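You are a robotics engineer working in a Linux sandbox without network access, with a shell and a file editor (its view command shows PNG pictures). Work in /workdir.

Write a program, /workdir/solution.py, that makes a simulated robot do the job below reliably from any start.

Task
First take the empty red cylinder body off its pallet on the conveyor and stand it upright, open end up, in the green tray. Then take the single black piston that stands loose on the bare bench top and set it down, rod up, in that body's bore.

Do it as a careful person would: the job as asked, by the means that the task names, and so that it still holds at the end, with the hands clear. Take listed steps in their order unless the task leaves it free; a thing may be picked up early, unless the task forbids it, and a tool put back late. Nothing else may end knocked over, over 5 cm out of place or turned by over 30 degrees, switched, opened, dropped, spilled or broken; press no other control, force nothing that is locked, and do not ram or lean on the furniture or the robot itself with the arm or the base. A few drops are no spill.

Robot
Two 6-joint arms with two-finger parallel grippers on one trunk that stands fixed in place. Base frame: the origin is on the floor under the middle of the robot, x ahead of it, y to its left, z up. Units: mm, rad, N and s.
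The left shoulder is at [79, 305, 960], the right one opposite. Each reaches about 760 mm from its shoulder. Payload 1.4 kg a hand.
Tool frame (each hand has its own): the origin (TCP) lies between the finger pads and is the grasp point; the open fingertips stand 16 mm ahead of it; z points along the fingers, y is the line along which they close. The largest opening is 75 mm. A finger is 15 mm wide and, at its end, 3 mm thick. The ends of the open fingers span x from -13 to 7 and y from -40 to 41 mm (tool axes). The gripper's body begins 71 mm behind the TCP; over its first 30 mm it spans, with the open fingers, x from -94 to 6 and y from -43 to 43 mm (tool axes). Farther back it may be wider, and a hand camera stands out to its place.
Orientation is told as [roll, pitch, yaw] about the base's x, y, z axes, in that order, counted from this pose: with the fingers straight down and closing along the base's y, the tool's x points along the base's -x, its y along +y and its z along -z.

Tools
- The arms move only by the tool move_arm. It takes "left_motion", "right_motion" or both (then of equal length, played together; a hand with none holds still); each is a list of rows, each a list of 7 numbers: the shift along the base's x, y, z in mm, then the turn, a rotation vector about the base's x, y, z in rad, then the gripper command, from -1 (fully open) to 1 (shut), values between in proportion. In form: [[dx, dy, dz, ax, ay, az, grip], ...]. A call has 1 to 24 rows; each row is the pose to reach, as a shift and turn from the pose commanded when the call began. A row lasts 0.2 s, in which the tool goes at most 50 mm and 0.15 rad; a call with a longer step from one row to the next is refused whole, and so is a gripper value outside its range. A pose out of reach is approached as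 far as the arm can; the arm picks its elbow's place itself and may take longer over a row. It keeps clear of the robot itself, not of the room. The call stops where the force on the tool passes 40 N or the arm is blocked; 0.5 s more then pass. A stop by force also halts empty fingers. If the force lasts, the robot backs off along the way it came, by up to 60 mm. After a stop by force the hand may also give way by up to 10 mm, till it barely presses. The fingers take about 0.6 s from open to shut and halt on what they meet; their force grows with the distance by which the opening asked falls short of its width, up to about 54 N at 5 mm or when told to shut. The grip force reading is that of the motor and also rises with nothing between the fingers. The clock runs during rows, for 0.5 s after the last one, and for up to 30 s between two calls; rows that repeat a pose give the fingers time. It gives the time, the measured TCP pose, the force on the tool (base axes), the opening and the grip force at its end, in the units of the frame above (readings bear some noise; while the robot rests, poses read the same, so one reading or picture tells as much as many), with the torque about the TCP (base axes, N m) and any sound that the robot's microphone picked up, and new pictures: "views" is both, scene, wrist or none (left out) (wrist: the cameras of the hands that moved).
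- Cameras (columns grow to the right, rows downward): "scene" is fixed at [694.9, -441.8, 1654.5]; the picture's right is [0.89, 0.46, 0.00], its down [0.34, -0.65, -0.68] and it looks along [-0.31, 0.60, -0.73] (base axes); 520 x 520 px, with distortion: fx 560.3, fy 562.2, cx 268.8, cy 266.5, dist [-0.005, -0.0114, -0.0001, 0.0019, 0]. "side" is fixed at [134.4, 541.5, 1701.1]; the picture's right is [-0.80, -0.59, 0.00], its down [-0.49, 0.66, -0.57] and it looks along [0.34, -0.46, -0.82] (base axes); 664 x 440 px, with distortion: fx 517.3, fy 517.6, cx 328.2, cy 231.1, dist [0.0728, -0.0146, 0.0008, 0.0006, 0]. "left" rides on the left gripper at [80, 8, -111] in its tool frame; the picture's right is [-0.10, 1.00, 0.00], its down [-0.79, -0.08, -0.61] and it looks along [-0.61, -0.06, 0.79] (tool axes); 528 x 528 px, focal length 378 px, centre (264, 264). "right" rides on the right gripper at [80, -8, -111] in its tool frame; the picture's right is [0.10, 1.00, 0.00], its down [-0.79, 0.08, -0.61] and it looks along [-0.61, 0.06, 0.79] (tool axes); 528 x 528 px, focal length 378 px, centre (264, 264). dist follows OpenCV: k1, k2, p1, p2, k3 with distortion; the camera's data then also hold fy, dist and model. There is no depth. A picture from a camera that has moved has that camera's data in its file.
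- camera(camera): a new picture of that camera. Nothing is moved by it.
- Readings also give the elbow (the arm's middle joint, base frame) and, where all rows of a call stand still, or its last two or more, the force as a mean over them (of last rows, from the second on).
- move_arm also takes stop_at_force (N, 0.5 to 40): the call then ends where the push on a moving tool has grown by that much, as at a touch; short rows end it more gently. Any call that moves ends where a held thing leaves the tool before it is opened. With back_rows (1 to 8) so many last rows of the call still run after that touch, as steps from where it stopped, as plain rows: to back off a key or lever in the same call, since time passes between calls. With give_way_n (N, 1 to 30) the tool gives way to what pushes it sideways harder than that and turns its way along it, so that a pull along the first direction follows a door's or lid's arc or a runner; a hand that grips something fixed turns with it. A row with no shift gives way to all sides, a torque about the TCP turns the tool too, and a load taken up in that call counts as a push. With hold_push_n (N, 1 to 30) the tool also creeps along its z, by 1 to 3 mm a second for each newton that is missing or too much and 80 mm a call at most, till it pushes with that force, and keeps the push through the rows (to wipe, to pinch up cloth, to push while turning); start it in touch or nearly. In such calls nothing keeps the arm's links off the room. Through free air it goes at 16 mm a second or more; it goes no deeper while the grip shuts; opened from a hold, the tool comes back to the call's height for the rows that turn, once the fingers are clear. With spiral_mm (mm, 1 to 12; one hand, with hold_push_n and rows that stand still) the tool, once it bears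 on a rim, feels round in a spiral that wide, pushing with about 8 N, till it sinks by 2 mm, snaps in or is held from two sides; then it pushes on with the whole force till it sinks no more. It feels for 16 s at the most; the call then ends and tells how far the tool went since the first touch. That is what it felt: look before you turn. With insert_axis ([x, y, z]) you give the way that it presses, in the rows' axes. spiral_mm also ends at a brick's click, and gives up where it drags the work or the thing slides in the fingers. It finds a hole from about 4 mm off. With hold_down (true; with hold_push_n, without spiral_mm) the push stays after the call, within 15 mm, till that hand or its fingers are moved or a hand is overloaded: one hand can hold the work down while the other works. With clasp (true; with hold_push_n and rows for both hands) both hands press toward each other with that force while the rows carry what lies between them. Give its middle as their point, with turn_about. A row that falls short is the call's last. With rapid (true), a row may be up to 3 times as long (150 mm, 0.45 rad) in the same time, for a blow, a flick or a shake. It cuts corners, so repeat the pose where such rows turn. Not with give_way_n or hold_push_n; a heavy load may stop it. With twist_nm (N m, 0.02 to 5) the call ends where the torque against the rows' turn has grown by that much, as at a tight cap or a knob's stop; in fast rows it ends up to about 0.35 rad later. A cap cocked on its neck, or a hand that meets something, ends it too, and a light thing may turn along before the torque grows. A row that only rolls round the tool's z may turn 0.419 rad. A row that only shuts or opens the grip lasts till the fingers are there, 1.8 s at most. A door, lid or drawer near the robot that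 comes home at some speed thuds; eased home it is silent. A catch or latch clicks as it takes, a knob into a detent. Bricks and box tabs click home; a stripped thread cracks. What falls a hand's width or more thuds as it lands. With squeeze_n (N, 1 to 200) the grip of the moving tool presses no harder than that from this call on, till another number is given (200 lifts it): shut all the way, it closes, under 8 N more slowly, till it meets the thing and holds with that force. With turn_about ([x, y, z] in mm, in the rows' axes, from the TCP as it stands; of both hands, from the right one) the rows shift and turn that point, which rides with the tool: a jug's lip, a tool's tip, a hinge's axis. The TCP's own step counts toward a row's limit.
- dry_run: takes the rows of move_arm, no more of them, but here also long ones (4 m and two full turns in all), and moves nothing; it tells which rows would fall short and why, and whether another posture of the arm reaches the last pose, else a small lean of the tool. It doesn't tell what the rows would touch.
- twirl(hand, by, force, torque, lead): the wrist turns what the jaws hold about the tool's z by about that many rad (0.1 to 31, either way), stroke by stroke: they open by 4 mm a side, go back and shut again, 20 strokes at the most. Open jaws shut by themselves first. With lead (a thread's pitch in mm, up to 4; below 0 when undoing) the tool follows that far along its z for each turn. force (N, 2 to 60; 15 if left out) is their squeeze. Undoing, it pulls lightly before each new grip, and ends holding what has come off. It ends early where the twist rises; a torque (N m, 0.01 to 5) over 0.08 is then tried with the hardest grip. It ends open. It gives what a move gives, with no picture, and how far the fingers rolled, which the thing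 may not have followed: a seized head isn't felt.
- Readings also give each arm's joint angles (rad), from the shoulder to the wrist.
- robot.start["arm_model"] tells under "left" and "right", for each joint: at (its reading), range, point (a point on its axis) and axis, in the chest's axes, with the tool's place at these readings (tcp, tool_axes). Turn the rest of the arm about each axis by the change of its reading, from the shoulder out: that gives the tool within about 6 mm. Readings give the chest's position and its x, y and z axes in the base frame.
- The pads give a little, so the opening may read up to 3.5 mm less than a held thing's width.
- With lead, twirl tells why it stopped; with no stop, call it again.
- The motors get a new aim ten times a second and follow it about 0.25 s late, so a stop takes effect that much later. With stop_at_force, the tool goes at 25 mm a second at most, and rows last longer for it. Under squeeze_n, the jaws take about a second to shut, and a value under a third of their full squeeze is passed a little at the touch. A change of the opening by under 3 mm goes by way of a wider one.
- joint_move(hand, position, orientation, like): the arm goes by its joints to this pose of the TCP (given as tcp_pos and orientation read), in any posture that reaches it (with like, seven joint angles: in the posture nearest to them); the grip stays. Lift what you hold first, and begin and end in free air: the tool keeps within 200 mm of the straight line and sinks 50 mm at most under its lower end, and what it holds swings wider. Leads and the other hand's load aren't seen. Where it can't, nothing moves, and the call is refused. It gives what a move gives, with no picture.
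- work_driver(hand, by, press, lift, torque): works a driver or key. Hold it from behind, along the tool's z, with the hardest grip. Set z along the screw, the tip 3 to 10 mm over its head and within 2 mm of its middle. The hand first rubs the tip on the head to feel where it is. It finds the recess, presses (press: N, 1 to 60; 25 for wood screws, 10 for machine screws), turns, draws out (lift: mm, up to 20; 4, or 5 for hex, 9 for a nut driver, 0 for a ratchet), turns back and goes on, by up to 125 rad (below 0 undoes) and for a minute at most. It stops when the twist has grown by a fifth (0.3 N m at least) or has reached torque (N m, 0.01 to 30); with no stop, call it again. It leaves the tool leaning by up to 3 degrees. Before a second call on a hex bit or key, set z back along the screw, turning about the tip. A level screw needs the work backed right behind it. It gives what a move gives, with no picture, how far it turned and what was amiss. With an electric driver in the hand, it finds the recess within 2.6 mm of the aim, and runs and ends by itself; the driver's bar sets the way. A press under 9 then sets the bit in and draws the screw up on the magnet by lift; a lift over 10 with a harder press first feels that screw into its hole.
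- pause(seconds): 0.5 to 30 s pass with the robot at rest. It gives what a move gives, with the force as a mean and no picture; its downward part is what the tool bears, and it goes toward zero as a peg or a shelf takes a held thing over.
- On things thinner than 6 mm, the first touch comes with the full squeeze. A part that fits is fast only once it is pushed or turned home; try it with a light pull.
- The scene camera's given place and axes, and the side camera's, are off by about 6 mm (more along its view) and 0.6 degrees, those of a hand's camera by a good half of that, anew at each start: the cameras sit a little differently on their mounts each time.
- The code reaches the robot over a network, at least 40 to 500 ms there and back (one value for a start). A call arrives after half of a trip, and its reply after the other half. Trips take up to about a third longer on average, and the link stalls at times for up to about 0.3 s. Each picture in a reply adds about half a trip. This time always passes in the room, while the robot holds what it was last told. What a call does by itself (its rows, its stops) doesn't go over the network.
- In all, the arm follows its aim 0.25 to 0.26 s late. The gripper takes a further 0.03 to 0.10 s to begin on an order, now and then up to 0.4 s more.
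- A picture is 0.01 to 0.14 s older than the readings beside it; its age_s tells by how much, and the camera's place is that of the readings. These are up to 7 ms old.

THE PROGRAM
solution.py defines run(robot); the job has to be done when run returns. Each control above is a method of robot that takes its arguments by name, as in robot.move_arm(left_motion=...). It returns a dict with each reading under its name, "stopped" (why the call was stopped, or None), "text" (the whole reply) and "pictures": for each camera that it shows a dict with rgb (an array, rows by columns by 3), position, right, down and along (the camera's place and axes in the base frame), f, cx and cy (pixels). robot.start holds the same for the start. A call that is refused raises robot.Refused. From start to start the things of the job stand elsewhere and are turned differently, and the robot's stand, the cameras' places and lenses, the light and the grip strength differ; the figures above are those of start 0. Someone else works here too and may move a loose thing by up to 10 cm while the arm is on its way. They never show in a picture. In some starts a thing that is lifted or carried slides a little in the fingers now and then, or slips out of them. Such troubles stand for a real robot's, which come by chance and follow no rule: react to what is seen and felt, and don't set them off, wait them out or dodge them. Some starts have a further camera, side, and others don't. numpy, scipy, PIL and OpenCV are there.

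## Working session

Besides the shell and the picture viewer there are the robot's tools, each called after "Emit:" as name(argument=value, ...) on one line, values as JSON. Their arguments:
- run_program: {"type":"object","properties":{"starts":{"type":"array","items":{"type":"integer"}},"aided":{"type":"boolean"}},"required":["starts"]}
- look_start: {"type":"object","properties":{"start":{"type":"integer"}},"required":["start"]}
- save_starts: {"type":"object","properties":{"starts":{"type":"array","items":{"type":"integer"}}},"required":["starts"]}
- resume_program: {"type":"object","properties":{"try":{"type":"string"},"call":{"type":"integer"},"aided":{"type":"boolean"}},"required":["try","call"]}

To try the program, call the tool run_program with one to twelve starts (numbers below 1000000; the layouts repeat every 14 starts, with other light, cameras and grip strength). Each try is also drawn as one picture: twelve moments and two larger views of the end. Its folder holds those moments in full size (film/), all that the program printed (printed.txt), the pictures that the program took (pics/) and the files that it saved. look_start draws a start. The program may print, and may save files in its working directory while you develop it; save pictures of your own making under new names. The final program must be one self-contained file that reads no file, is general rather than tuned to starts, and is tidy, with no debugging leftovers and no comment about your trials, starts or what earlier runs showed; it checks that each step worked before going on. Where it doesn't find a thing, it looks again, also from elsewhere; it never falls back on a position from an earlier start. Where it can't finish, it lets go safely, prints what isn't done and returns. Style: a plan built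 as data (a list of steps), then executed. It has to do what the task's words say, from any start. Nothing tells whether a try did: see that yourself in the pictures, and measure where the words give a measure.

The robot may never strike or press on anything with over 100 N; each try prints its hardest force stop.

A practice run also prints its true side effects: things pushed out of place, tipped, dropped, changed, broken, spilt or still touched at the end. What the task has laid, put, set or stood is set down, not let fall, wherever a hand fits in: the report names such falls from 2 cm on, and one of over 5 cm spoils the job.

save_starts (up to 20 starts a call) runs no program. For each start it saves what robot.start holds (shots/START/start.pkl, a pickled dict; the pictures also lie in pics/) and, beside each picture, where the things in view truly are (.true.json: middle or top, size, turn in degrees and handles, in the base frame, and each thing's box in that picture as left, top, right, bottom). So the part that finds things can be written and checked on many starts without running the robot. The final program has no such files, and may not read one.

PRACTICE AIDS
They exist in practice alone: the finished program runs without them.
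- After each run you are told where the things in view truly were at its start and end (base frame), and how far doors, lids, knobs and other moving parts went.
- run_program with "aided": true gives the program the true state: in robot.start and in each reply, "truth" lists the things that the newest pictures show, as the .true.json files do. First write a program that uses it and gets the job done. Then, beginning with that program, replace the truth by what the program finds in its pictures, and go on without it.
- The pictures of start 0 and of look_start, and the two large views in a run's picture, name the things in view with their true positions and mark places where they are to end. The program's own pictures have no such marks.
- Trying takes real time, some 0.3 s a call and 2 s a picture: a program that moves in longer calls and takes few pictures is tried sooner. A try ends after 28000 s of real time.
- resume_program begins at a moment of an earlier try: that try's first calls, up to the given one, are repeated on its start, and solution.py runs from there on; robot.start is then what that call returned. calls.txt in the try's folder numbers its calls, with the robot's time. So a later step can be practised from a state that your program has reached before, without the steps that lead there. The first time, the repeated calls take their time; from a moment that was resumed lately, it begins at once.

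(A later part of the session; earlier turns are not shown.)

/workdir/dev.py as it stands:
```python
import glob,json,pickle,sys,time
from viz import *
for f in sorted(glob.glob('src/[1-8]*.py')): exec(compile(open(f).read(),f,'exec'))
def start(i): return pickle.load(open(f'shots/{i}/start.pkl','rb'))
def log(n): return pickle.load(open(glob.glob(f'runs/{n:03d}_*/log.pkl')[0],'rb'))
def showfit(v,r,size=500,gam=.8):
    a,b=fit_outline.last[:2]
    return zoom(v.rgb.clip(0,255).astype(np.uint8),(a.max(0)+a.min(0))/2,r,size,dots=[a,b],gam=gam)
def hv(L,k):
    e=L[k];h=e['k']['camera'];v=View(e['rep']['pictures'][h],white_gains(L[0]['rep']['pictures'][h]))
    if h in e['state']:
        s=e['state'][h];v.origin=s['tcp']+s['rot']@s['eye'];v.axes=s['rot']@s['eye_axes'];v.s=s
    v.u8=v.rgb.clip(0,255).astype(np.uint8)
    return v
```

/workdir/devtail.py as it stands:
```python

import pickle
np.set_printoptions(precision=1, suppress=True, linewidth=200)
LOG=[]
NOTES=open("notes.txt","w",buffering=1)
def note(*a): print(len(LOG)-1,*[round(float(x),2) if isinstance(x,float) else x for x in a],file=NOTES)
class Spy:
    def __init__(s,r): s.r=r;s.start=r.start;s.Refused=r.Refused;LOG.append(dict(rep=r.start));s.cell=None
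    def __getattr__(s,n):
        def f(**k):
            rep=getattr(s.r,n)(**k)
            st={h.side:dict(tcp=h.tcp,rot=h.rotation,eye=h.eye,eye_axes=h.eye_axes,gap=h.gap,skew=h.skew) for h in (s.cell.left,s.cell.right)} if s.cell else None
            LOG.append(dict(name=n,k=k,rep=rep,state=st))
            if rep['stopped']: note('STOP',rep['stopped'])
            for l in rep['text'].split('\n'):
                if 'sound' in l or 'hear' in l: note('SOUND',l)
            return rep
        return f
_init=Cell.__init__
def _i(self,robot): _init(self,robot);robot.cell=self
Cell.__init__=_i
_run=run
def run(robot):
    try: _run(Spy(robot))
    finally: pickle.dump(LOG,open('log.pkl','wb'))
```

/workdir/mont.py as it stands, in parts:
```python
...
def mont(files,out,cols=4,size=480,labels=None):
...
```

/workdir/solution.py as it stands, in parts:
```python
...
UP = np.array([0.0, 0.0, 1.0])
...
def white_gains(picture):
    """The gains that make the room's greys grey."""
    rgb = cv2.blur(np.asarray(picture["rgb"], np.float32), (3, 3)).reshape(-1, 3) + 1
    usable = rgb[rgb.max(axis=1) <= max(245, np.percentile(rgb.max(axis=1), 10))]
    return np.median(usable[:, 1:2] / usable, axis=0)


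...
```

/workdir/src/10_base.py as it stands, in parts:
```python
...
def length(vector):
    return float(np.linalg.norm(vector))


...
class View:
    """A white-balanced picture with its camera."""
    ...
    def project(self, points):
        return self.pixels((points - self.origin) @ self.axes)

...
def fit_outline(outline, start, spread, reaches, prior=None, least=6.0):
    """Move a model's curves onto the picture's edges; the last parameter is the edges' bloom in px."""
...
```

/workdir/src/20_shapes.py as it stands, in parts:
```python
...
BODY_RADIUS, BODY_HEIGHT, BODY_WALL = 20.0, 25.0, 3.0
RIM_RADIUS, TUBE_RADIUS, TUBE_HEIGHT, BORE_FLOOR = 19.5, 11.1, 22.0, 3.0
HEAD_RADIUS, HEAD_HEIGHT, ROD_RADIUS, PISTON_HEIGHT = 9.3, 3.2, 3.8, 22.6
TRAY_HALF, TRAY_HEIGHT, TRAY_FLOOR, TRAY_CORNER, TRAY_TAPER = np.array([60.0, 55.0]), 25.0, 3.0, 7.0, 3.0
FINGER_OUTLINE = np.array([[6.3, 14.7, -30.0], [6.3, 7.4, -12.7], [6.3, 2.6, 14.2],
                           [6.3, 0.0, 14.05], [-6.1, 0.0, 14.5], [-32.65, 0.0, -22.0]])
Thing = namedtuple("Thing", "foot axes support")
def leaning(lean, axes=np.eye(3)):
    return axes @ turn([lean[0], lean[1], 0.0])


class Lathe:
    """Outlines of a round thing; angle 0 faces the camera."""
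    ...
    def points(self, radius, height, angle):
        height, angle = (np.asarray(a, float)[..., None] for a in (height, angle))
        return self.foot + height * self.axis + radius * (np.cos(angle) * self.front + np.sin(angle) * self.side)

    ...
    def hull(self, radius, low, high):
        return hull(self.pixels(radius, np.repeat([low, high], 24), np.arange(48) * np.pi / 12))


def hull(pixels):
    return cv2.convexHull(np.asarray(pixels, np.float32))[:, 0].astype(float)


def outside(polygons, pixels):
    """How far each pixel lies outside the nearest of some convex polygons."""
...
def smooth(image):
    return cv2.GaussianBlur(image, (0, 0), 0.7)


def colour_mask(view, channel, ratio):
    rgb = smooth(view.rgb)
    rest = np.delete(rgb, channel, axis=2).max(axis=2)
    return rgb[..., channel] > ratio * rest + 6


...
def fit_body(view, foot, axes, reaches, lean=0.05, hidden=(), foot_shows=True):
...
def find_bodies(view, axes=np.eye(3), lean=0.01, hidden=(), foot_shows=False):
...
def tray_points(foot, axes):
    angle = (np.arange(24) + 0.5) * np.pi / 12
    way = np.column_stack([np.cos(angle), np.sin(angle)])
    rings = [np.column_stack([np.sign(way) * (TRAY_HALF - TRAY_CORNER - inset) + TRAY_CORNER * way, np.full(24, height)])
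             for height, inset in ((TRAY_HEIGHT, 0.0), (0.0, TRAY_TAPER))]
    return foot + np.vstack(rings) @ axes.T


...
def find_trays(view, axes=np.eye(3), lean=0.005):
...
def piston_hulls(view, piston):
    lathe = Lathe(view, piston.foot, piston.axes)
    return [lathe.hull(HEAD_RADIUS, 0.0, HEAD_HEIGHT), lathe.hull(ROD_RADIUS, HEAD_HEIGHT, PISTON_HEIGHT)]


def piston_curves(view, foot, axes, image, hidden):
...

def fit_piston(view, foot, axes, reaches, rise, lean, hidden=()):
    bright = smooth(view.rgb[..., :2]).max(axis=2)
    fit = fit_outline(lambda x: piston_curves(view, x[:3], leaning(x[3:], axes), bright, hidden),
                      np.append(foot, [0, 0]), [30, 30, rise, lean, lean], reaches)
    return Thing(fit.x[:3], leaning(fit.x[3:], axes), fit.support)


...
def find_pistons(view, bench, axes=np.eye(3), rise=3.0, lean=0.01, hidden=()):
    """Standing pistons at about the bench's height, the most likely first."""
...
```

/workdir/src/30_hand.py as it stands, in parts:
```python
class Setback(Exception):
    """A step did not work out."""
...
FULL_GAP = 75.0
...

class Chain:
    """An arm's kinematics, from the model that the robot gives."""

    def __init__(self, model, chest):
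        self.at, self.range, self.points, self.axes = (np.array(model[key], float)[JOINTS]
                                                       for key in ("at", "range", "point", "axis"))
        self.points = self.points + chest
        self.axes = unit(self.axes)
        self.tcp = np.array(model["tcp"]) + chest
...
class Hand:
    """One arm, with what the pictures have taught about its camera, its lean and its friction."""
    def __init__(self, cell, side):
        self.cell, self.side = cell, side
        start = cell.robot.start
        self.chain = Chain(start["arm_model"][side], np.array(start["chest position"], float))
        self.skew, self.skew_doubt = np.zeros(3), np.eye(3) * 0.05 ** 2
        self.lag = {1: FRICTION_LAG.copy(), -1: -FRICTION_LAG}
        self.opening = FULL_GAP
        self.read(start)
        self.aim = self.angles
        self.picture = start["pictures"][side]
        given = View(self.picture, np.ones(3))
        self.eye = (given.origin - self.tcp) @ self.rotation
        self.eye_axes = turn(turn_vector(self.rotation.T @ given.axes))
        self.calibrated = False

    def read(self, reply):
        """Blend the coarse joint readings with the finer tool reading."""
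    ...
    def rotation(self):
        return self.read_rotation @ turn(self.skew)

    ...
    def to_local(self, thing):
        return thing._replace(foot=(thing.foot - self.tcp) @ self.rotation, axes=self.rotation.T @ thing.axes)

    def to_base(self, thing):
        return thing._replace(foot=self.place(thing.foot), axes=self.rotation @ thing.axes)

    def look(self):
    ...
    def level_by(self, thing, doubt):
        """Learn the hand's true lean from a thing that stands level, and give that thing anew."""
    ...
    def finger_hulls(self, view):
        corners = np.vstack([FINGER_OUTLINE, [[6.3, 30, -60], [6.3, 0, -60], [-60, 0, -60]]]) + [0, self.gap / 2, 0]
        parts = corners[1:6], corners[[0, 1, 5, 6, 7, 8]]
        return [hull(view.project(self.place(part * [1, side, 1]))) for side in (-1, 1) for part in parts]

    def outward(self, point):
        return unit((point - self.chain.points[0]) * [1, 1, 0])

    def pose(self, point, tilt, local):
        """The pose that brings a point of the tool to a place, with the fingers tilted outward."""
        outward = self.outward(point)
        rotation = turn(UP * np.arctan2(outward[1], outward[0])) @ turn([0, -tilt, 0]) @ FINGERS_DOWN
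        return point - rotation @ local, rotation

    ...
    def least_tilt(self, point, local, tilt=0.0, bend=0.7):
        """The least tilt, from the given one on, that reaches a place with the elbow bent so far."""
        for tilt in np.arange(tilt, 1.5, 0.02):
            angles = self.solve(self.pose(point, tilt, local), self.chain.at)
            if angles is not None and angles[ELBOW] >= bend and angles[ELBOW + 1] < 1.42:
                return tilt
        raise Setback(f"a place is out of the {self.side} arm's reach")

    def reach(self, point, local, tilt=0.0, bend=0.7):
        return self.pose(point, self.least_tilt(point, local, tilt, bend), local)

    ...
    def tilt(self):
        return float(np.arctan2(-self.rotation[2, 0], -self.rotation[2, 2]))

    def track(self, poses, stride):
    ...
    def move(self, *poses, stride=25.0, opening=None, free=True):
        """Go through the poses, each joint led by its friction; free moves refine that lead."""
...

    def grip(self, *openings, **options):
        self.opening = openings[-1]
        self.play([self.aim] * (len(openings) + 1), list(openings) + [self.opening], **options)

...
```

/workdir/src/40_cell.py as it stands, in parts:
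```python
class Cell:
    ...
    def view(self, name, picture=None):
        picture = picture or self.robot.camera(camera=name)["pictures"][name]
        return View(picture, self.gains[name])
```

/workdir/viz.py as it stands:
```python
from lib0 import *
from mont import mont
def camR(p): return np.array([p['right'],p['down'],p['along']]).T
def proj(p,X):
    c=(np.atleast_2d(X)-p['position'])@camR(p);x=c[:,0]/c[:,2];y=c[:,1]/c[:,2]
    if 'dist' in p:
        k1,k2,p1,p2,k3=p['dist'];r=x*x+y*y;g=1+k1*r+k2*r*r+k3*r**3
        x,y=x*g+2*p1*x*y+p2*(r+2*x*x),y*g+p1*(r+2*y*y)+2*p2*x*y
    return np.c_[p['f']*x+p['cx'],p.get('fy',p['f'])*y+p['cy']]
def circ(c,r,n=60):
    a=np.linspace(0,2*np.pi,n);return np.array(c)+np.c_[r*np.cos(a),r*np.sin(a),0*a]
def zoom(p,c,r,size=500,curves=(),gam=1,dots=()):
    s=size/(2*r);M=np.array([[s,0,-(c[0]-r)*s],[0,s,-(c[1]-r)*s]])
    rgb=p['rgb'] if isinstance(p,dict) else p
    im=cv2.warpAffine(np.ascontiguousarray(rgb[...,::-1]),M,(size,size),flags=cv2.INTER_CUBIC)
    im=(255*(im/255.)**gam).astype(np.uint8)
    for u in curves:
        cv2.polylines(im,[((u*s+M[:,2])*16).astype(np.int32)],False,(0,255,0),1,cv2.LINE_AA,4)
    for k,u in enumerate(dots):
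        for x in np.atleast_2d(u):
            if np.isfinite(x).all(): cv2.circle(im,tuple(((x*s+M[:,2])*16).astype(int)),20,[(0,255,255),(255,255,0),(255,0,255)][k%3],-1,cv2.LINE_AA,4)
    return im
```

View /workdir/v/lay.png

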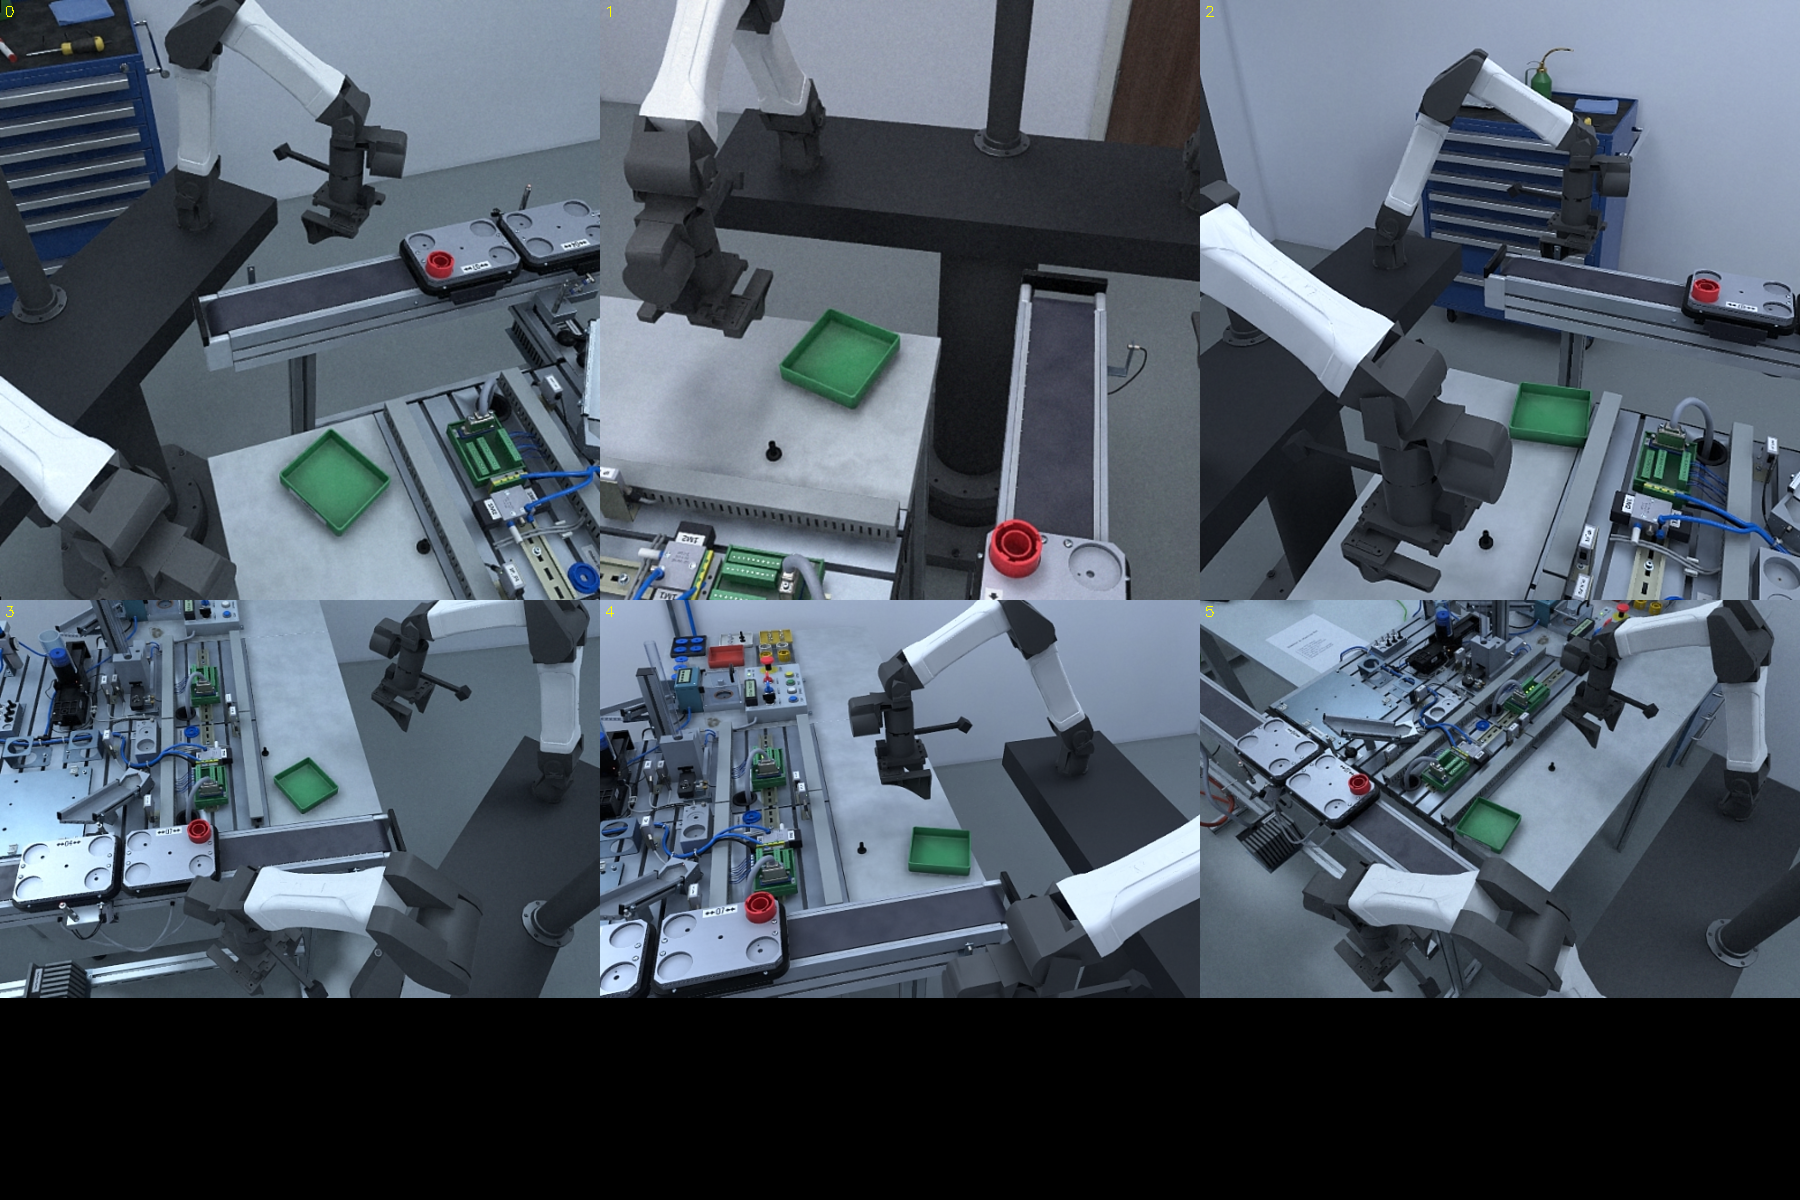

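```bash
cd /workdir && cat > a9.py <<'EOF'
from dev import *
from multiprocessing import Pool
np.set_printoptions(precision=0,suppress=True,linewidth=200)
def truth(i):
    T={}
    for f in glob.glob(f'shots/{i}/pics/*.true.json'):
        for t in json.load(open(f))['things']: T[t['name']]=t
    return T
def job(i):
    S=start(i);T=truth(i);out=[]
    tr=np.array(T['good tray']['top']);pi=np.array(T['wide piston']['centre']);bo=np.array(T['wide-bore cylinder body']['centre'])
    for c in ('scene','side'):
        v=View(S['pictures'][c])
        for kind,found,t in (('tray',find_trays(v),tr),('body',find_bodies(v),bo),('piston',find_pistons(v,795),pi)):
            for f in found:
                sh=min(np.hypot(f.foot[0]-60,f.foot[1]-s) for s in (300,-300))
                out.append((kind,length(f.foot-t)<70,f.support,sh,length((f.foot-tr)[:2]),*f.foot,i,c))
    return out
if __name__=='__main__':
    R=sum(Pool(8).map(job,range(60)),[])
    pickle.dump(R,open('v/cands.pkl','wb'))
    for kind,th in (('tray',.5),('body',.55),('piston',.75)):
        t=np.array([r[2:8] for r in R if r[0]==kind and r[1] and r[2]>th]);t[:,0]*=100
        print(kind,'true',len(t),t.min(0),t.max(0))
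        for r in R:
            if r[0]==kind and not r[1] and r[2]>th and r[3]<800: print('  false',np.array(r[2:8])*[100,1,1,1,1,1],r[8:])
    names={}
    for i in range(14):
        for n,t in truth(i).items():
            c=t.get('centre',t.get('top'))
            if min(np.hypot(c[0]-60,c[1]-s) for s in (300,-300))<760: names.setdefault(n,[]).append((i,c))
    for n in names:
        if n not in('good tray','wide piston','wide-bore cylinder body','pallet body bore','workpiece pallet'): print(n,names[n][:5])
EOF
nproc; OMP_NUM_THREADS=1 python3 a9.py
```

```text
2
tray true 120 [  63.  332.    0.  351. -197.  780.] [ 98. 542.  26. 533.  61. 818.]
  false [ 58. 636. 337. 695. 259. 579.] (0, 'scene')
  false [  56.  182.  356.  154. -455.   -9.] (1, 'side')
  false [  50.  723.  360.  771. -170.  684.] (2, 'side')
  false [  63.  370.  203.  424. -362.  159.] (5, 'scene')
  false [ 53. 627. 384. 682. 224. 691.] (9, 'side')
  false [  50.  726.  323.  763. -118.  711.] (10, 'side')
  false [  51.  386.  271.  440. -371.  379.] (12, 'side')
  false [  53.  540.  185.  583. -165.  644.] (19, 'side')
  false [ 53. 727. 430. 783. 221. 602.] (21, 'scene')
  false [ 52. 599. 271. 652. 208. 571.] (28, 'scene')
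  false [ 51. 543. 185. 547. -61. 597.] (31, 'side')
  false [ 51. 631. 189. 632.  34. 658.] (35, 'scene')
  false [ 51. 725. 394. 747. -70. 571.] (41, 'side')
  false [ 55. 690. 358. 748. 248. 582.] (42, 'scene')
  false [ 54. 535. 132. 546. -75. 622.] (44, 'side')
  false [ 55. 522. 162. 537. -89. 631.] (45, 'side')
  false [  50.  454.  408.  432. -559.  559.] (45, 'side')
  false [ 53. 411. 133. 343.   2. 366.] (48, 'scene')
  false [ 52. 722. 293. 737. -49. 544.] (52, 'side')
  false [  51.  397.  205.  457. -306.  439.] (54, 'scene')
body true 120 [ 71. 465. 234. 524.  43. 933.] [  98.  739.  425.  757.  295. 1008.]
  false [  69.  799.  896.  654. -835.  860.] (4, 'side')
  false [  59.  799.  785.  645. -844.  838.] (48, 'side')
piston true 116 [  86.  308.   92.  359. -316.  794.] [ 99. 665. 317. 683. -33. 795.]
  false [  83.  472. 1050. -385.  456.  795.] (7, 'side')
  false [ 76.  92. 455. 148. 273. 795.] (13, 'scene')
  false [ 76. 380. 480. 440. 292. 795.] (50, 'scene')
parts tray [(0, [521.0, -29.0, 802.0]), (1, [362.0, -166.0, 802.0]), (2, [417.0, -106.0, 802.0]), (3, [388.0, -154.0, 802.0]), (4, [488.0, 45.0, 802.0])]
fallen cylinder cap [(1, [716.0, -362.0, 795.0]), (2, [716.0, -312.0, 795.0]), (3, [716.0, -312.0, 795.0]), (4, [716.0, -212.0, 795.0]), (5, [766.0, -362.0, 795.0])]
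belt switch [(6, [653.0, -645.0, 849.0])]
cap feed button [(11, [590.0, -695.0, 840.0])]
```

```bash
cd /workdir && cat > a10.py <<'EOF'
from dev import *
import dev
np.set_printoptions(precision=1,suppress=True,linewidth=200)
L=log(8)
def fh(v):
    s=v.s;corners = np.vstack([FINGER_OUTLINE, [[6.3, 30, -60], [6.3, 0, -60], [-60, 0, -60]]]) + [0, s['gap'] / 2, 0]
    parts = corners[1:6], corners[[0, 1, 5, 6, 7, 8]]
    return [hull(v.project(s['tcp']+(part * [1, side, 1])@s['rot'].T)) for side in (-1, 1) for part in parts]
def fp(view,foot,axes,mode,lean=0.1):
    rgb=smooth(view.rgb);b=rgb[...,:2].max(axis=2)
    if mode>=1: b=b+1.5*np.abs(rgb[...,0]-rgb[...,1])
    if mode==2: b=12*np.sqrt(b)
    fit = fit_outline(lambda x: piston_curves(view, x[:3], leaning(x[3:], axes), b, fh(view)),np.append(foot, [0, 0]), [5,5,5, lean, lean], [8,4,2,2])
    return Thing(fit.x[:3], leaning(fit.x[3:], axes), fit.support)
for R,H in((9.3,22.6),(9.5,23)):
  dev.HEAD_RADIUS=R;dev.PISTON_HEIGHT=H;dev.ROD_RADIUS=3.8+R-9.3
  for mode in (0,1,2):
    out=[]
    for k in [41,43]+[k+d for k in range(45,120,10) for d in (0,2,4)]:
        v=hv(L,k);s=v.s
        p=fp(v,s['tcp']+s['rot']@[3,0.2,27.8],np.eye(3),mode)
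        out.append([*((p.foot-s['tcp'])@s['rot']),*np.degrees(np.arcsin((s['rot'].T@p.axes)[:2,2])),p.support*100,fit_outline.last[2]*10])
    out=np.array(out);print(R,mode,out[0],out[1],'red',out[2:].mean(0),out[2:].std(0))
EOF
python3 a10.py
```

```text
9.3 0 [  2.7   0.2  28.1 -11.2  -0.1 100.    0.7] [  3.8   0.   26.3 -12.7   0.3  77.1   0.5] red [  4.8  -0.1  25.6 -14.7  -0.3  81.3   0.4] [2.  0.3 1.9 2.5 0.9 8.  0.3]
9.3 1 [  2.8   0.2  28.  -11.9  -0.2 100.    0.7] [  3.5   0.2  26.8 -12.4  -0.7  82.9   0.4] red [  4.7  -0.   25.5 -13.7  -0.2  88.6   0.5] [2.1 0.3 2.3 1.9 1.1 5.5 0.3]
9.3 2 [  1.9   0.2  29.3 -11.3   0.4  97.1   0.5] [  2.7   0.2  28.1 -12.3  -0.1  85.7   0.1] red [  3.3   0.1  27.6 -13.6   0.1  89.9   0.2] [1.8 0.2 2.  1.6 0.8 8.  0.3]
9.5 0 [  1.2   0.3  30.5 -10.6  -0.2 100.    0.3] [  2.5   0.2  28.6 -12.2   0.2  77.1   0.2] red [  3.9   0.   27.3 -14.2  -0.3  81.3   0.2] [2.7 0.3 3.3 2.3 0.9 6.8 0.5]
9.5 1 [  1.3   0.3  30.4 -11.1  -0.1 100.    0.3] [  2.1   0.3  29.2 -12.   -0.7  82.9  -0. ] red [  3.3   0.1  27.9 -13.2  -0.3  88.5   0.2] [2.2 0.3 2.6 1.4 1.3 6.1 0.4]
9.5 2 [  0.4   0.4  31.8 -10.7   0.4 100.    0.1] [  1.2   0.3  30.5 -12.   -0.   88.6  -0.3] red [  1.9   0.2  29.9 -13.1  -0.   89.9  -0.2] [1.9 0.2 2.4 1.1 1.  8.1 0.5]
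```

```bash
cd /workdir && grep -E "^(2[6-9]|3[0-9]|4[0-3]) " runs/008_start2/notes.txt | cut -c1-170; cat > a11.py <<'EOF'
exec(open('a10.py').read().split('for R,H')[0])
dev.HEAD_RADIUS=9.5;dev.PISTON_HEIGHT=23;dev.ROD_RADIUS=4
ims=[]
for k in (37,39,41,43,45,47):
    v=hv(L,k);s=v.s
    p=fp(v,s['tcp']+s['rot']@[3,0.2,27.8],np.eye(3),1);print(k,(p.foot-s['tcp'])@s['rot'],p.axes[:2,2]*57)
    ims.append(showfit(v,42,560,.5))
mont(ims,'v/ins.png',3,560)
EOF
python3 a11.py
```

```text
26 left move [ 327.   329.7 1066.3] tilt 26 err [-0.4  0.5  1.9] [ -4.  -5. -10.   8.  -6.  -6.] [-1. -1. -1.  1. -1. -1.] gap 55.5
27 [ 471.  -218.1  794.9] 0.99
28 right move [ 449.  -222.5  884.6] tilt 14 err [ 2.3  0.2 -0.4] [ 5.  4.  0. -6.  9.  0.] [ 1.  1. -1. -1.  1. -1.] gap 36.0
29 right level [-1.6 -1.3] skew [ 0.8  1.6 -0.2] foot [ 470.2 -212.7  787.3] 0.98
30 right move [ 467.8 -213.2  839. ] tilt 14 err [-1.4 -0.2 -2. ] [ 4.  9. -2.  2. -8.  3.] [ 1.  1.  1. -1. -1.  1.] gap 36.0
31 right level [ 0.1 -0.5] skew [ 1.1  1.6 -0.3] foot [ 470.2 -211.9  788.8] 1.0
32 right move [ 467.8 -212.4  824.5] tilt 14 err [ 1.  -2.1  0.3] [ -0.   6.  11.  -8. -10.  -2.] [-1.  1.  1. -1. -1. -1.] gap 36.0
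33 right level [-0.  -0.3] skew [ 1.2  1.6 -0.3] foot [ 470.8 -213.8  788.5] 1.0
34 right move [ 468.4 -214.3  817.2] tilt 15 err [0.3 0.5 0.4] [-2. 11.  3.  1. -4.  1.] [-1.  1.  1. -1. -1.  1.] gap 36.0
35 right level [-0.1 -0.2] skew [ 1.2  1.6 -0.3] foot [ 471.1 -214.5  788.8] 1.0
36 right move [ 468.7 -215.   817.5] tilt 14 err [-1.3 -0.5 -0.8] [-3.  6. -3. -1.  2. -4.] [-1.  1. -1.  1.  1. -1.] gap 36.0
37 right level [0.1 0.1] skew [ 1.2  1.6 -0.3] foot [ 470.9 -214.9  789.2] 1.0
38 gap 6.5 [ 3.4  1.1 27.7] [-14.   -0.2]
40 right move [ 467.7 -216.6  871.9] tilt 14 err [-0.2  0.4 -0.7] [ -4. -14.  -2.   0.  -7.  -4.] [-1. -1. -1.  1. -1. -1.] gap 6.5
41 held [ 3.   0.2 27.8] [-13.2  -0.4] 0.94
42 right move [ 417.2 -116.7  884.8] tilt 15 err [-1.3  3.7  0.3] [-1. -8. -9. 10.  3. -1.] [ 1. -1. -1.  1. -1.  1.] gap 6.5
43 right level [ 0.5 -0.2] skew [ 1.4  1.4 -0.4] foot [ 422.7 -105.3  794.3] 0.98
37 [ 2.   0.  29.5] [-0.5 -0. ]
39 [ 2.   0.3 29.5] [-0.8  0.1]
41 [ 1.3  0.3 30.4] [-2.9 -0.7]
43 [ 2.1  0.3 29.2] [-1.8 -2.3]
45 [ 2.   0.3 29.2] [-2.  -1.5]
47 [ 2.3  0.2 28.8] [-1.9 -1.3]
```

View /workdir/v/ins.png

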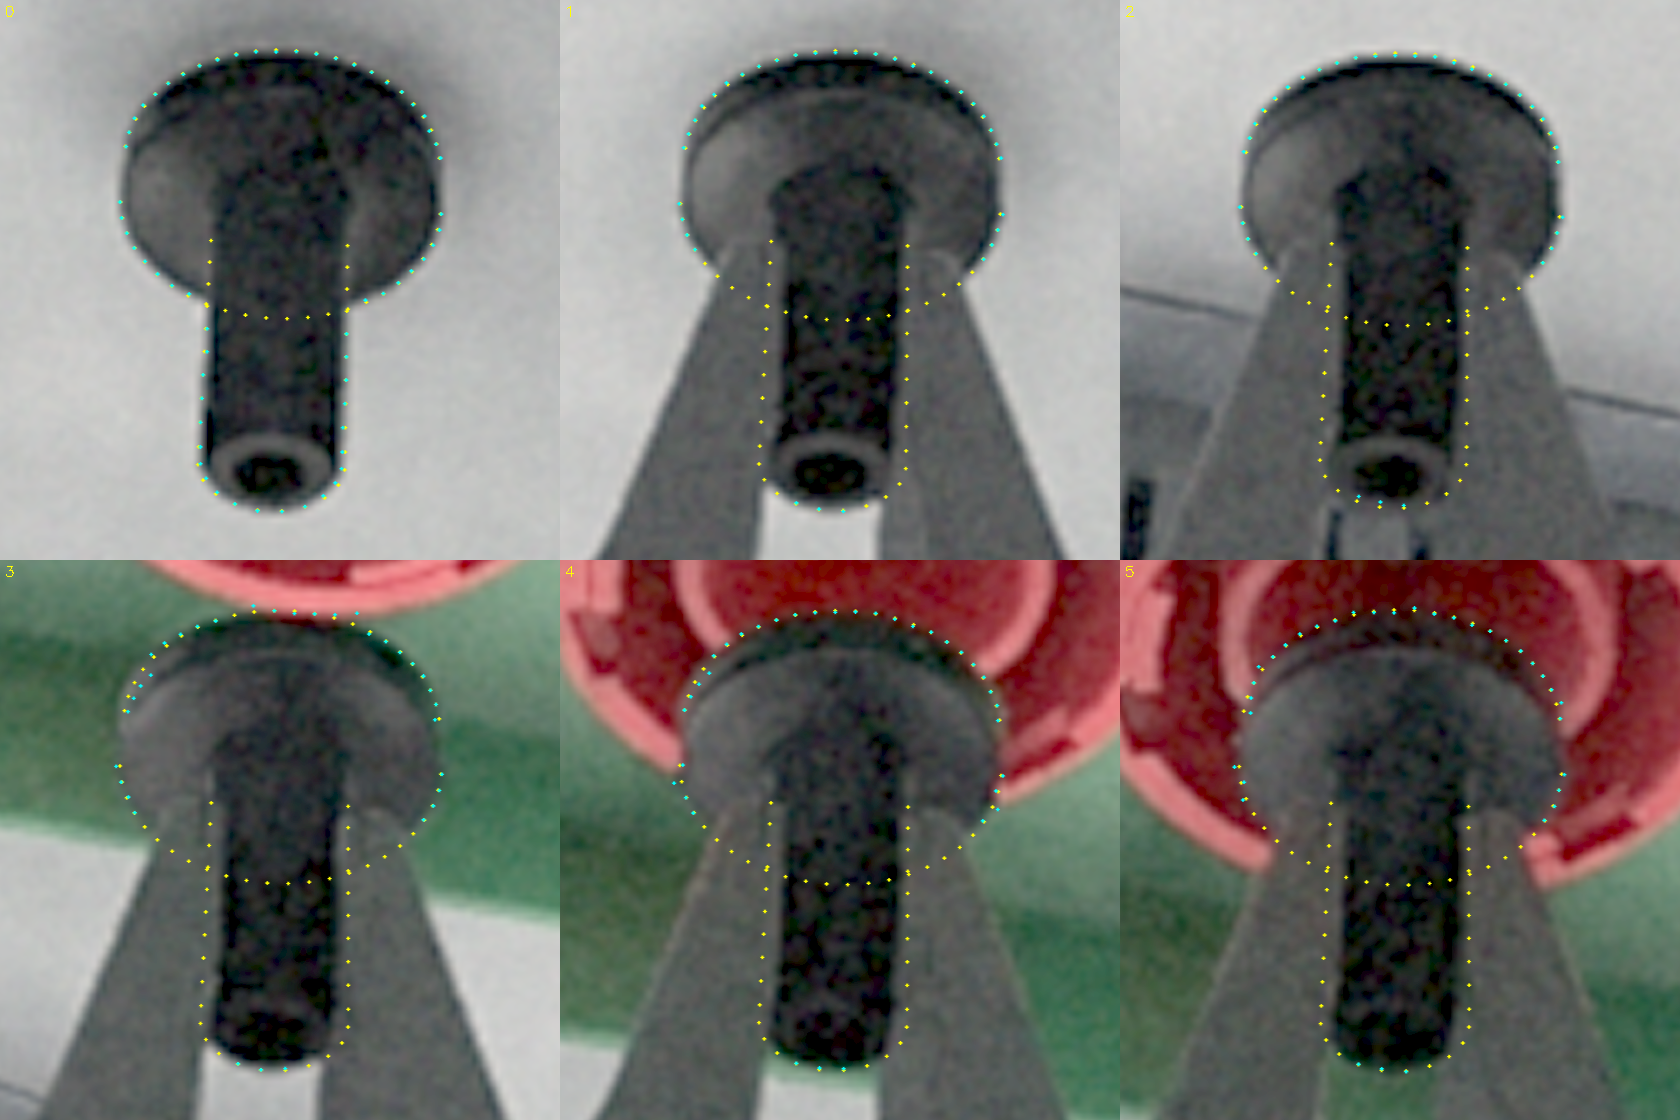

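```bash
cd /workdir && python3 - <<'EOF'
import re
p='src/20_shapes.py';s=open(p).read()
s=s.replace("= 9.3, 3.2, 3.8, 22.6","= 9.25, 3.2, 3.8, 22.5")
s=s.replace('''def fit_piston(view, foot, axes, reaches, rise, lean, hidden=()):
    bright = smooth(view.rgb[..., :2]).max(axis=2)
''','''def fit_piston(view, foot, axes, reaches, rise, lean, hidden=()):
    rgb = smooth(view.rgb)
    bright = rgb[..., :2].max(axis=2) + 1.5 * np.abs(rgb[..., 0] - rgb[..., 1])
''')
open(p,'w').write(s)
p='src/30_hand.py';s=open(p).read()
s=s.replace('''        self.opening = FULL_GAP
''','''        self.opening, self.load, self.held = FULL_GAP, None, None
''')
s=s.replace('''    def grip(self, *openings''','''    def travel(self, pose, height=0.0, opening=None):
        """Go up, across and down to a pose, crossing no lower than the given height."""
        height = max(height, self.tcp[2], pose[0][2])
        ends = (self.tcp, self.tilt), (pose[0], tilt_of(pose[1]))
        via = [self.reach(np.append(tcp[:2], height), np.zeros(3), tilt, 0.4) for tcp, tilt in ends if tcp[2] < height - 15]
        self.move(*via, pose, opening=opening)

    def grip(self, *openings''')
s=s.replace('''        return float(np.arctan2(-self.rotation[2, 0], -self.rotation[2, 2]))
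''','''        return tilt_of(self.rotation)
''')
s=s.replace('''class Chain:''','''def tilt_of(rotation):
    return float(np.arctan2(-rotation[2, 0], -rotation[2, 2]))


class Chain:''')
open(p,'w').write(s)
EOF
cat > src/40_cell.py <<'EOF'


class Cell:
    """The robot with all that it has found out so far."""

    def __init__(self, robot):
        self.robot = robot
        pictures = robot.start["pictures"]
        self.gains = {name: white_gains(picture) for name, picture in pictures.items()}
        self.fixed = [name for name in ("scene", "side") if name in pictures]
        self.hands = self.left, self.right = Hand(self, "left"), Hand(self, "right")
        self.things = {}
        self.ceiling = self.left.chain.points[1, 2] + 80.0
        self.body_placed = self.piston_seated = self.hands_clear = False

    def view(self, name, picture=None):
        picture = picture or self.robot.camera(camera=name)["pictures"][name]
        return View(picture, self.gains[name])

    def span(self, hand, place):
        return length((place - hand.chain.points[0])[:2])

    def hand_for(self, *places):
        return min(self.hands, key=lambda hand: (hand.load is not None, max(self.span(hand, place) for place in places)))

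    def holder(self, name):
        return next((hand for hand in self.hands if hand.load == name), None)

    def find(self, name, view, hand=None):
        """The best match for a thing in a picture, or None."""
        hidden, lean = (hand.hulls(view), 0.05) if hand else ((), 0.008)
        if name == "tray":
            found, least = find_trays(view, lean=0.6 * lean), 0.55
        elif name == "body":
            found, least = find_bodies(view, lean=lean, hidden=hidden), 0.6
        else:
            tray = self.things["tray"]
            found, least = find_pistons(view, tray.foot[2], rise=10 if hand else 3, lean=lean, hidden=hidden), 0.8
            found = [piston for piston in found if length(piston.foot - tray.foot) < 450]
        note("find", name, [(t.foot, round(float(t.support), 2)) for t in found[:3]])  # DEV
        for thing in found:
            in_reach = min(self.span(hand, thing.foot) for hand in self.hands) < 775
            if thing.support > least and in_reach and thing.foot[0] > 200 and 720 < thing.foot[2] < 1100:
                return thing
        return None

    def overview(self, name, pictures={}):
        found = [self.find(name, self.view(camera, pictures.get(camera))) for camera in self.fixed]
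        return max(filter(None, found), key=lambda thing: thing.support, default=None)

    def park(self, hand):
        shoulder = hand.chain.points[1]
        place = np.array([shoulder[0] + 250, 1.25 * shoulder[1], self.ceiling])
        if length(hand.tcp - place) > 30:
            hand.travel(hand.reach(place, np.zeros(3), 0.35))

    def leads(self, name):
        """Places to look for a thing: where it was, where the fixed cameras see it, and round about."""
        last = self.things[name].foot
        yield last
        for hand in self.hands:
            self.park(hand)
        seen = self.overview(name)
        if seen:
            yield seen.foot
        for shift in ([0, 0, 60], [-70, -70, 60], [-70, 70, 60], [70, -70, 60]):
            yield last + shift

    def spot(self, hand, name, distance, tilt, height=0.0, opening=None):
        """Bring the hand's camera over a thing and find it from there."""
        for place in self.leads(name):
            for _ in range(3):
                hand.travel(hand.reach(place, np.array([-10.0, 0.0, distance]), tilt), height, opening)
                thing = self.find(name, hand.look(), hand)
                if thing is None:
                    break
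                if length((thing.foot - place)[:2]) < 35:
                    self.things[name] = hand.level_by(thing, 0.012 if name == "body" else 0.02)
                    return self.things[name]
                place, height = thing.foot, 0.0
        raise Setback(f"the {name} was not found")

    def follow(self, hand, name):
        """Measure a nearby thing again, which should be where it was."""
        view, thing = hand.look(), self.things[name]
        if name == "body":
            seen = fit_body(view, thing.foot, np.eye(3), [16, 8, 4, 2, 2], 0.02, hand.hulls(view), False)
        else:
            seen = fit_piston(view, thing.foot, np.eye(3), [12, 6, 3, 2, 2], 5, 0.02, hand.hulls(view))
        note("follow", name, seen.foot - thing.foot, seen.support)  # DEV
        if seen.support < 0.55 or length(seen.foot - thing.foot) > 15:
            raise Setback(f"the {name} is no longer where it was")
        self.things[name] = hand.level_by(seen, 0.02)
        return self.things[name]
EOF
cat > src/50_steps.py <<'EOF'


BODY_PINCH, BODY_GRIP_HEIGHT = np.array([0.0, 0.0, 7.0]), 18.5
ROD_PINCH, ROD_GRIP_HEIGHT = np.array([0.0, 0.0, 12.0]), 14.0
HELD_GAP = {"body": (34.0, 42.0), "piston": (3.5, 9.0)}
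ENTRY_LEAN = 0.38


def survey(cell):
    for hand in cell.hands:
        hand.look()
    for name in ("tray", "body", "piston"):
        thing = cell.things.get(name) or cell.overview(name, cell.robot.start["pictures"])
        if thing is None:
            for hand in cell.hands:
                cell.park(hand)
            thing = cell.overview(name)
        if thing is None:
            raise Setback(f"the {name} was not found")
        cell.things[name] = thing


def check_load(hand, measure=True):
    """Make sure that the load is still held, and see how it now sits in the fingers."""
    low, high = HELD_GAP[hand.load]
    if not low < hand.gap < high:
        raise Setback(f"the {hand.load} is not in the fingers")
    view, held = hand.look(), hand.to_base(hand.held)
    if hand.load == "body":
        seen = fit_body(view, held.foot, held.axes, [16, 12, 8, 4, 2, 2], 0.1, hand.finger_hulls(view))
    else:
        seen = fit_piston(view, held.foot, held.axes, [12, 8, 4, 2, 2], 3, 0.05, hand.finger_hulls(view))
    seen = hand.to_local(seen)
    note("held", seen.foot, np.degrees(np.arcsin(seen.axes[:2, 2])), seen.support, "change", seen.foot - hand.held.foot)  # DEV
    if measure:
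        hand.held = seen


def close_in(cell, hand, name, pinch, height, tilt, tolerance):
    """Bring the open fingers round a standing thing."""
    thing = cell.things[name]
    for up in (28, 12, 0, 0, 0, 0):
        hand.move(hand.reach(thing.foot + UP * (height + up) - hand.outward(thing.foot) * 0.7 * up, pinch, tilt, 0.4), stride=12)
        thing = cell.follow(hand, name)
        miss = hand.place(pinch) - thing.foot - UP * height
        note("miss", miss)  # DEV
        if length(miss) < tolerance:
            return thing
    raise Setback(f"the fingers did not settle round the {name}")


def take_body(cell):
    hand = cell.hand_for(cell.things["body"].foot, cell.things["tray"].foot)
    for other in cell.hands:
        if other is not hand:
            cell.park(other)
    body = cell.spot(hand, "body", 125.0, 0.4, cell.ceiling, FULL_GAP)
    tilt = hand.least_tilt(body.foot + UP * BODY_GRIP_HEIGHT, BODY_PINCH, 0.45, 0.55)
    body = close_in(cell, hand, "body", BODY_PINCH, BODY_GRIP_HEIGHT, tilt, 3.0)
    hand.load, hand.held = "body", hand.to_local(body)
    hand.grip(50, 44, 0)
    pinch = hand.place(BODY_PINCH)
    hand.move(hand.reach(pinch + UP * 14, BODY_PINCH, hand.tilt, 0.36), stride=4)
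    hand.move(hand.reach(pinch + UP * 60 - hand.outward(pinch) * 30, BODY_PINCH, hand.tilt, 0.5))
    check_load(hand)


def in_tray(body, tray):
    offset = (body.foot - tray.foot) @ tray.axes
    return bool(np.all(np.abs(offset[:2]) < TRAY_HALF) and abs(offset[2]) < 25)


def tray_stays(hand, tray):
    view = hand.look()
    grid = np.argwhere(np.ones(np.array(view.grey.shape) // 6))[:, ::-1] * 6
    grid = grid[outside(hand.hulls(view), grid) > 4]
    green = colour_mask(view, 1, 1.05)[grid[:, 1], grid[:, 0]]
    expected = outside([hull(view.project(tray_points(tray.foot, tray.axes)))], grid) < 0
    note("tray overlap", np.sum(green & expected) / np.sum(green | expected))  # DEV
    return np.sum(green & expected) > 0.65 * np.sum(green | expected)


def place_body(cell):
    hand = cell.holder("body")
    tray = cell.spot(hand, "tray", 190.0, 0.25, cell.ceiling)
    for up in (70, 30, 8):
        check_load(hand)
        upright = np.arctan2(-hand.held.axes[0, 2], -hand.held.axes[2, 2])
        tilt = hand.least_tilt(tray.foot + UP * 30, hand.held.foot, min(upright, 0.8))
        goal = tray.foot + UP * (TRAY_FLOOR + BODY_RADIUS * np.sin(abs(upright - tilt)))
        hand.move(hand.reach(goal + UP * up, hand.held.foot, tilt), stride=15)
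        if not tray_stays(hand, tray):
            raise Setback("the tray is no longer where it was")
    for down in range(0, 32, 4):
        hand.move(hand.reach(goal - UP * down, hand.held.foot, tilt), stride=4, free=False)
        if hand.place(hand.held.foot)[2] > goal[2] - down + 4.5:
            break
    else:
        raise Setback("the tray's floor was not felt")
    cell.things["body"] = hand.to_base(hand.held)
    hand.grip(38, 42, 46, 56)
    hand.load = None
    hand.move(hand.reach(hand.tcp + UP * 50, np.zeros(3), hand.tilt), stride=12)
    body = cell.spot(hand, "body", 170.0, 0.35)
    tray = cell.things["tray"] = cell.find("tray", hand.look(), hand) or tray
    cell.body_placed = in_tray(body, tray)
    if not cell.body_placed:
        raise Setback("the body does not stand in the tray")


def take_piston(cell):
    body = cell.things["body"]
    hand = cell.hand_for(cell.things["piston"].foot, body.foot)
    for other in cell.hands:
        if other is not hand:
            cell.park(other)
    piston = cell.spot(hand, "piston", 125.0, 0.2, opening=36)
    tilt = hand.least_tilt(body.foot + UP * 50, ROD_PINCH, 0.15, 0.9) + ENTRY_LEAN
    tilt = hand.least_tilt(piston.foot + UP * 20, ROD_PINCH, tilt, 0.6)
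    piston = close_in(cell, hand, "piston", ROD_PINCH, ROD_GRIP_HEIGHT, tilt, 2.0)
    hand.load, hand.held = "piston", hand.to_local(piston)
    hand.grip(20, 14, 11, 9, 0)
    pinch = hand.place(ROD_PINCH)
    hand.move(hand.reach(pinch + UP * 15 - hand.outward(pinch) * 3, ROD_PINCH, hand.tilt, 0.4), stride=6)
    check_load(hand)


def insert_piston(cell):
    hand = cell.holder("piston")
    body = cell.spot(hand, "body", 110.0, 0.3)
    check_load(hand, False)
    upright = np.arctan2(-hand.held.axes[0, 2], -hand.held.axes[2, 2])
    tilt = hand.least_tilt(body.foot + UP * 30, hand.held.foot, upright - ENTRY_LEAN)
    outward = hand.outward(body.foot)
    frame = np.array([outward, np.cross(UP, outward), UP]).T
    for offset in ([-14, 0, 16], [-8, 0, 9], [-3.5, 0, 4.5], [1, 0, 0], [3, 0, -5], [2, 0, -12]):
        hand.move(hand.pose(body.foot + UP * TUBE_HEIGHT + frame @ offset, tilt, hand.held.foot),
                  stride=15 if offset[2] > 10 else 2, free=offset[2] > 4)
        seen = cell.follow(hand, "body")
        body = seen if offset[2] > 4 else body
        note("REL", offset, (hand.place(hand.held.foot) - seen.foot - UP * TUBE_HEIGHT) @ frame, "drag", (seen.foot - body.foot) @ frame)  # DEV
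    if hand.place(hand.held.foot)[2] > seen.foot[2] + TUBE_HEIGHT - 7:
        raise Setback("the piston did not enter the bore")
    hand.grip(11.5, 11.5)
    hand.load = None
    hand.look()  # DEV
    hand.move(hand.reach(hand.tcp + UP * 25, np.zeros(3), hand.tilt), stride=8)
    cell.spot(hand, "body", 80.0, 0.25, opening=36)
    cell.piston_seated = True


def clear_hands(cell):
    for hand in cell.hands:
        cell.park(hand)
    cell.hands_clear = True


def back_off(cell):
    """After a setback: note what was lost, and lift the hands off the work."""
    for hand in cell.hands:
        if hand.load and not HELD_GAP[hand.load][0] < hand.gap < HELD_GAP[hand.load][1]:
            hand.load = None
            hand.grip(min(hand.gap + 12, FULL_GAP))
        if hand.tcp[2] < cell.ceiling - 20:
            hand.move(hand.reach(hand.tcp + UP * 45, np.zeros(3), hand.tilt, 0.36), stride=10)


Step = namedtuple("Step", "goal action done")
PLAN = [
    Step("find the tray, the body and the piston", survey, lambda cell: len(cell.things) == 3),
    Step("take the body off its pallet", take_body, lambda cell: cell.body_placed or cell.holder("body")),
    Step("stand the body in the tray", place_body, lambda cell: cell.body_placed),
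    Step("take the piston", take_piston, lambda cell: cell.piston_seated or cell.holder("piston")),
    Step("set the piston into the bore", insert_piston, lambda cell: cell.piston_seated),
    Step("draw the hands clear", clear_hands, lambda cell: cell.hands_clear),
]
MAX_SETBACKS = 4


def run(robot):
    cell, setbacks = Cell(robot), 0
    while setbacks < MAX_SETBACKS:
        step = next((step for step in PLAN if not step.done(cell)), None)
        if step is None:
            print("Done: the body stands in the tray with the piston in its bore.")
            return
        note("STEP", step.goal)  # DEV
        try:
            step.action(cell)
        except (Setback, robot.Refused) as trouble:
            print(f"Could not {step.goal}: {trouble}.")
            note("SETBACK", trouble)  # DEV
            setbacks += 1
            back_off(cell)
    print("Not done:", "; ".join(step.goal for step in PLAN if not step.done(cell)))
EOF
python3 - <<'EOF'
p='/workdir/src/30_hand.py';s=open(p).read()
s=s.replace('''    def outward(self, point):''','''    def hulls(self, view):
        """What the fingers and their load cover in the hand's picture."""
        if self.load is None:
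            return self.finger_hulls(view)
        held = self.to_base(self.held)
        body_hulls = [Lathe(view, held.foot, held.axes).hull(BODY_RADIUS, 0.0, BODY_HEIGHT)]
        return self.finger_hulls(view) + (body_hulls if self.load == "body" else piston_hulls(view, held))

    def outward(self, point):''')
open(p,'w').write(s)
EOF
cat > build.sh <<'EOF'
cd /workdir && cat src/[1-8]*.py devtail.py > solution.py && python3 -m py_compile solution.py
EOF
sh build.sh
```

```text
(no output)
```

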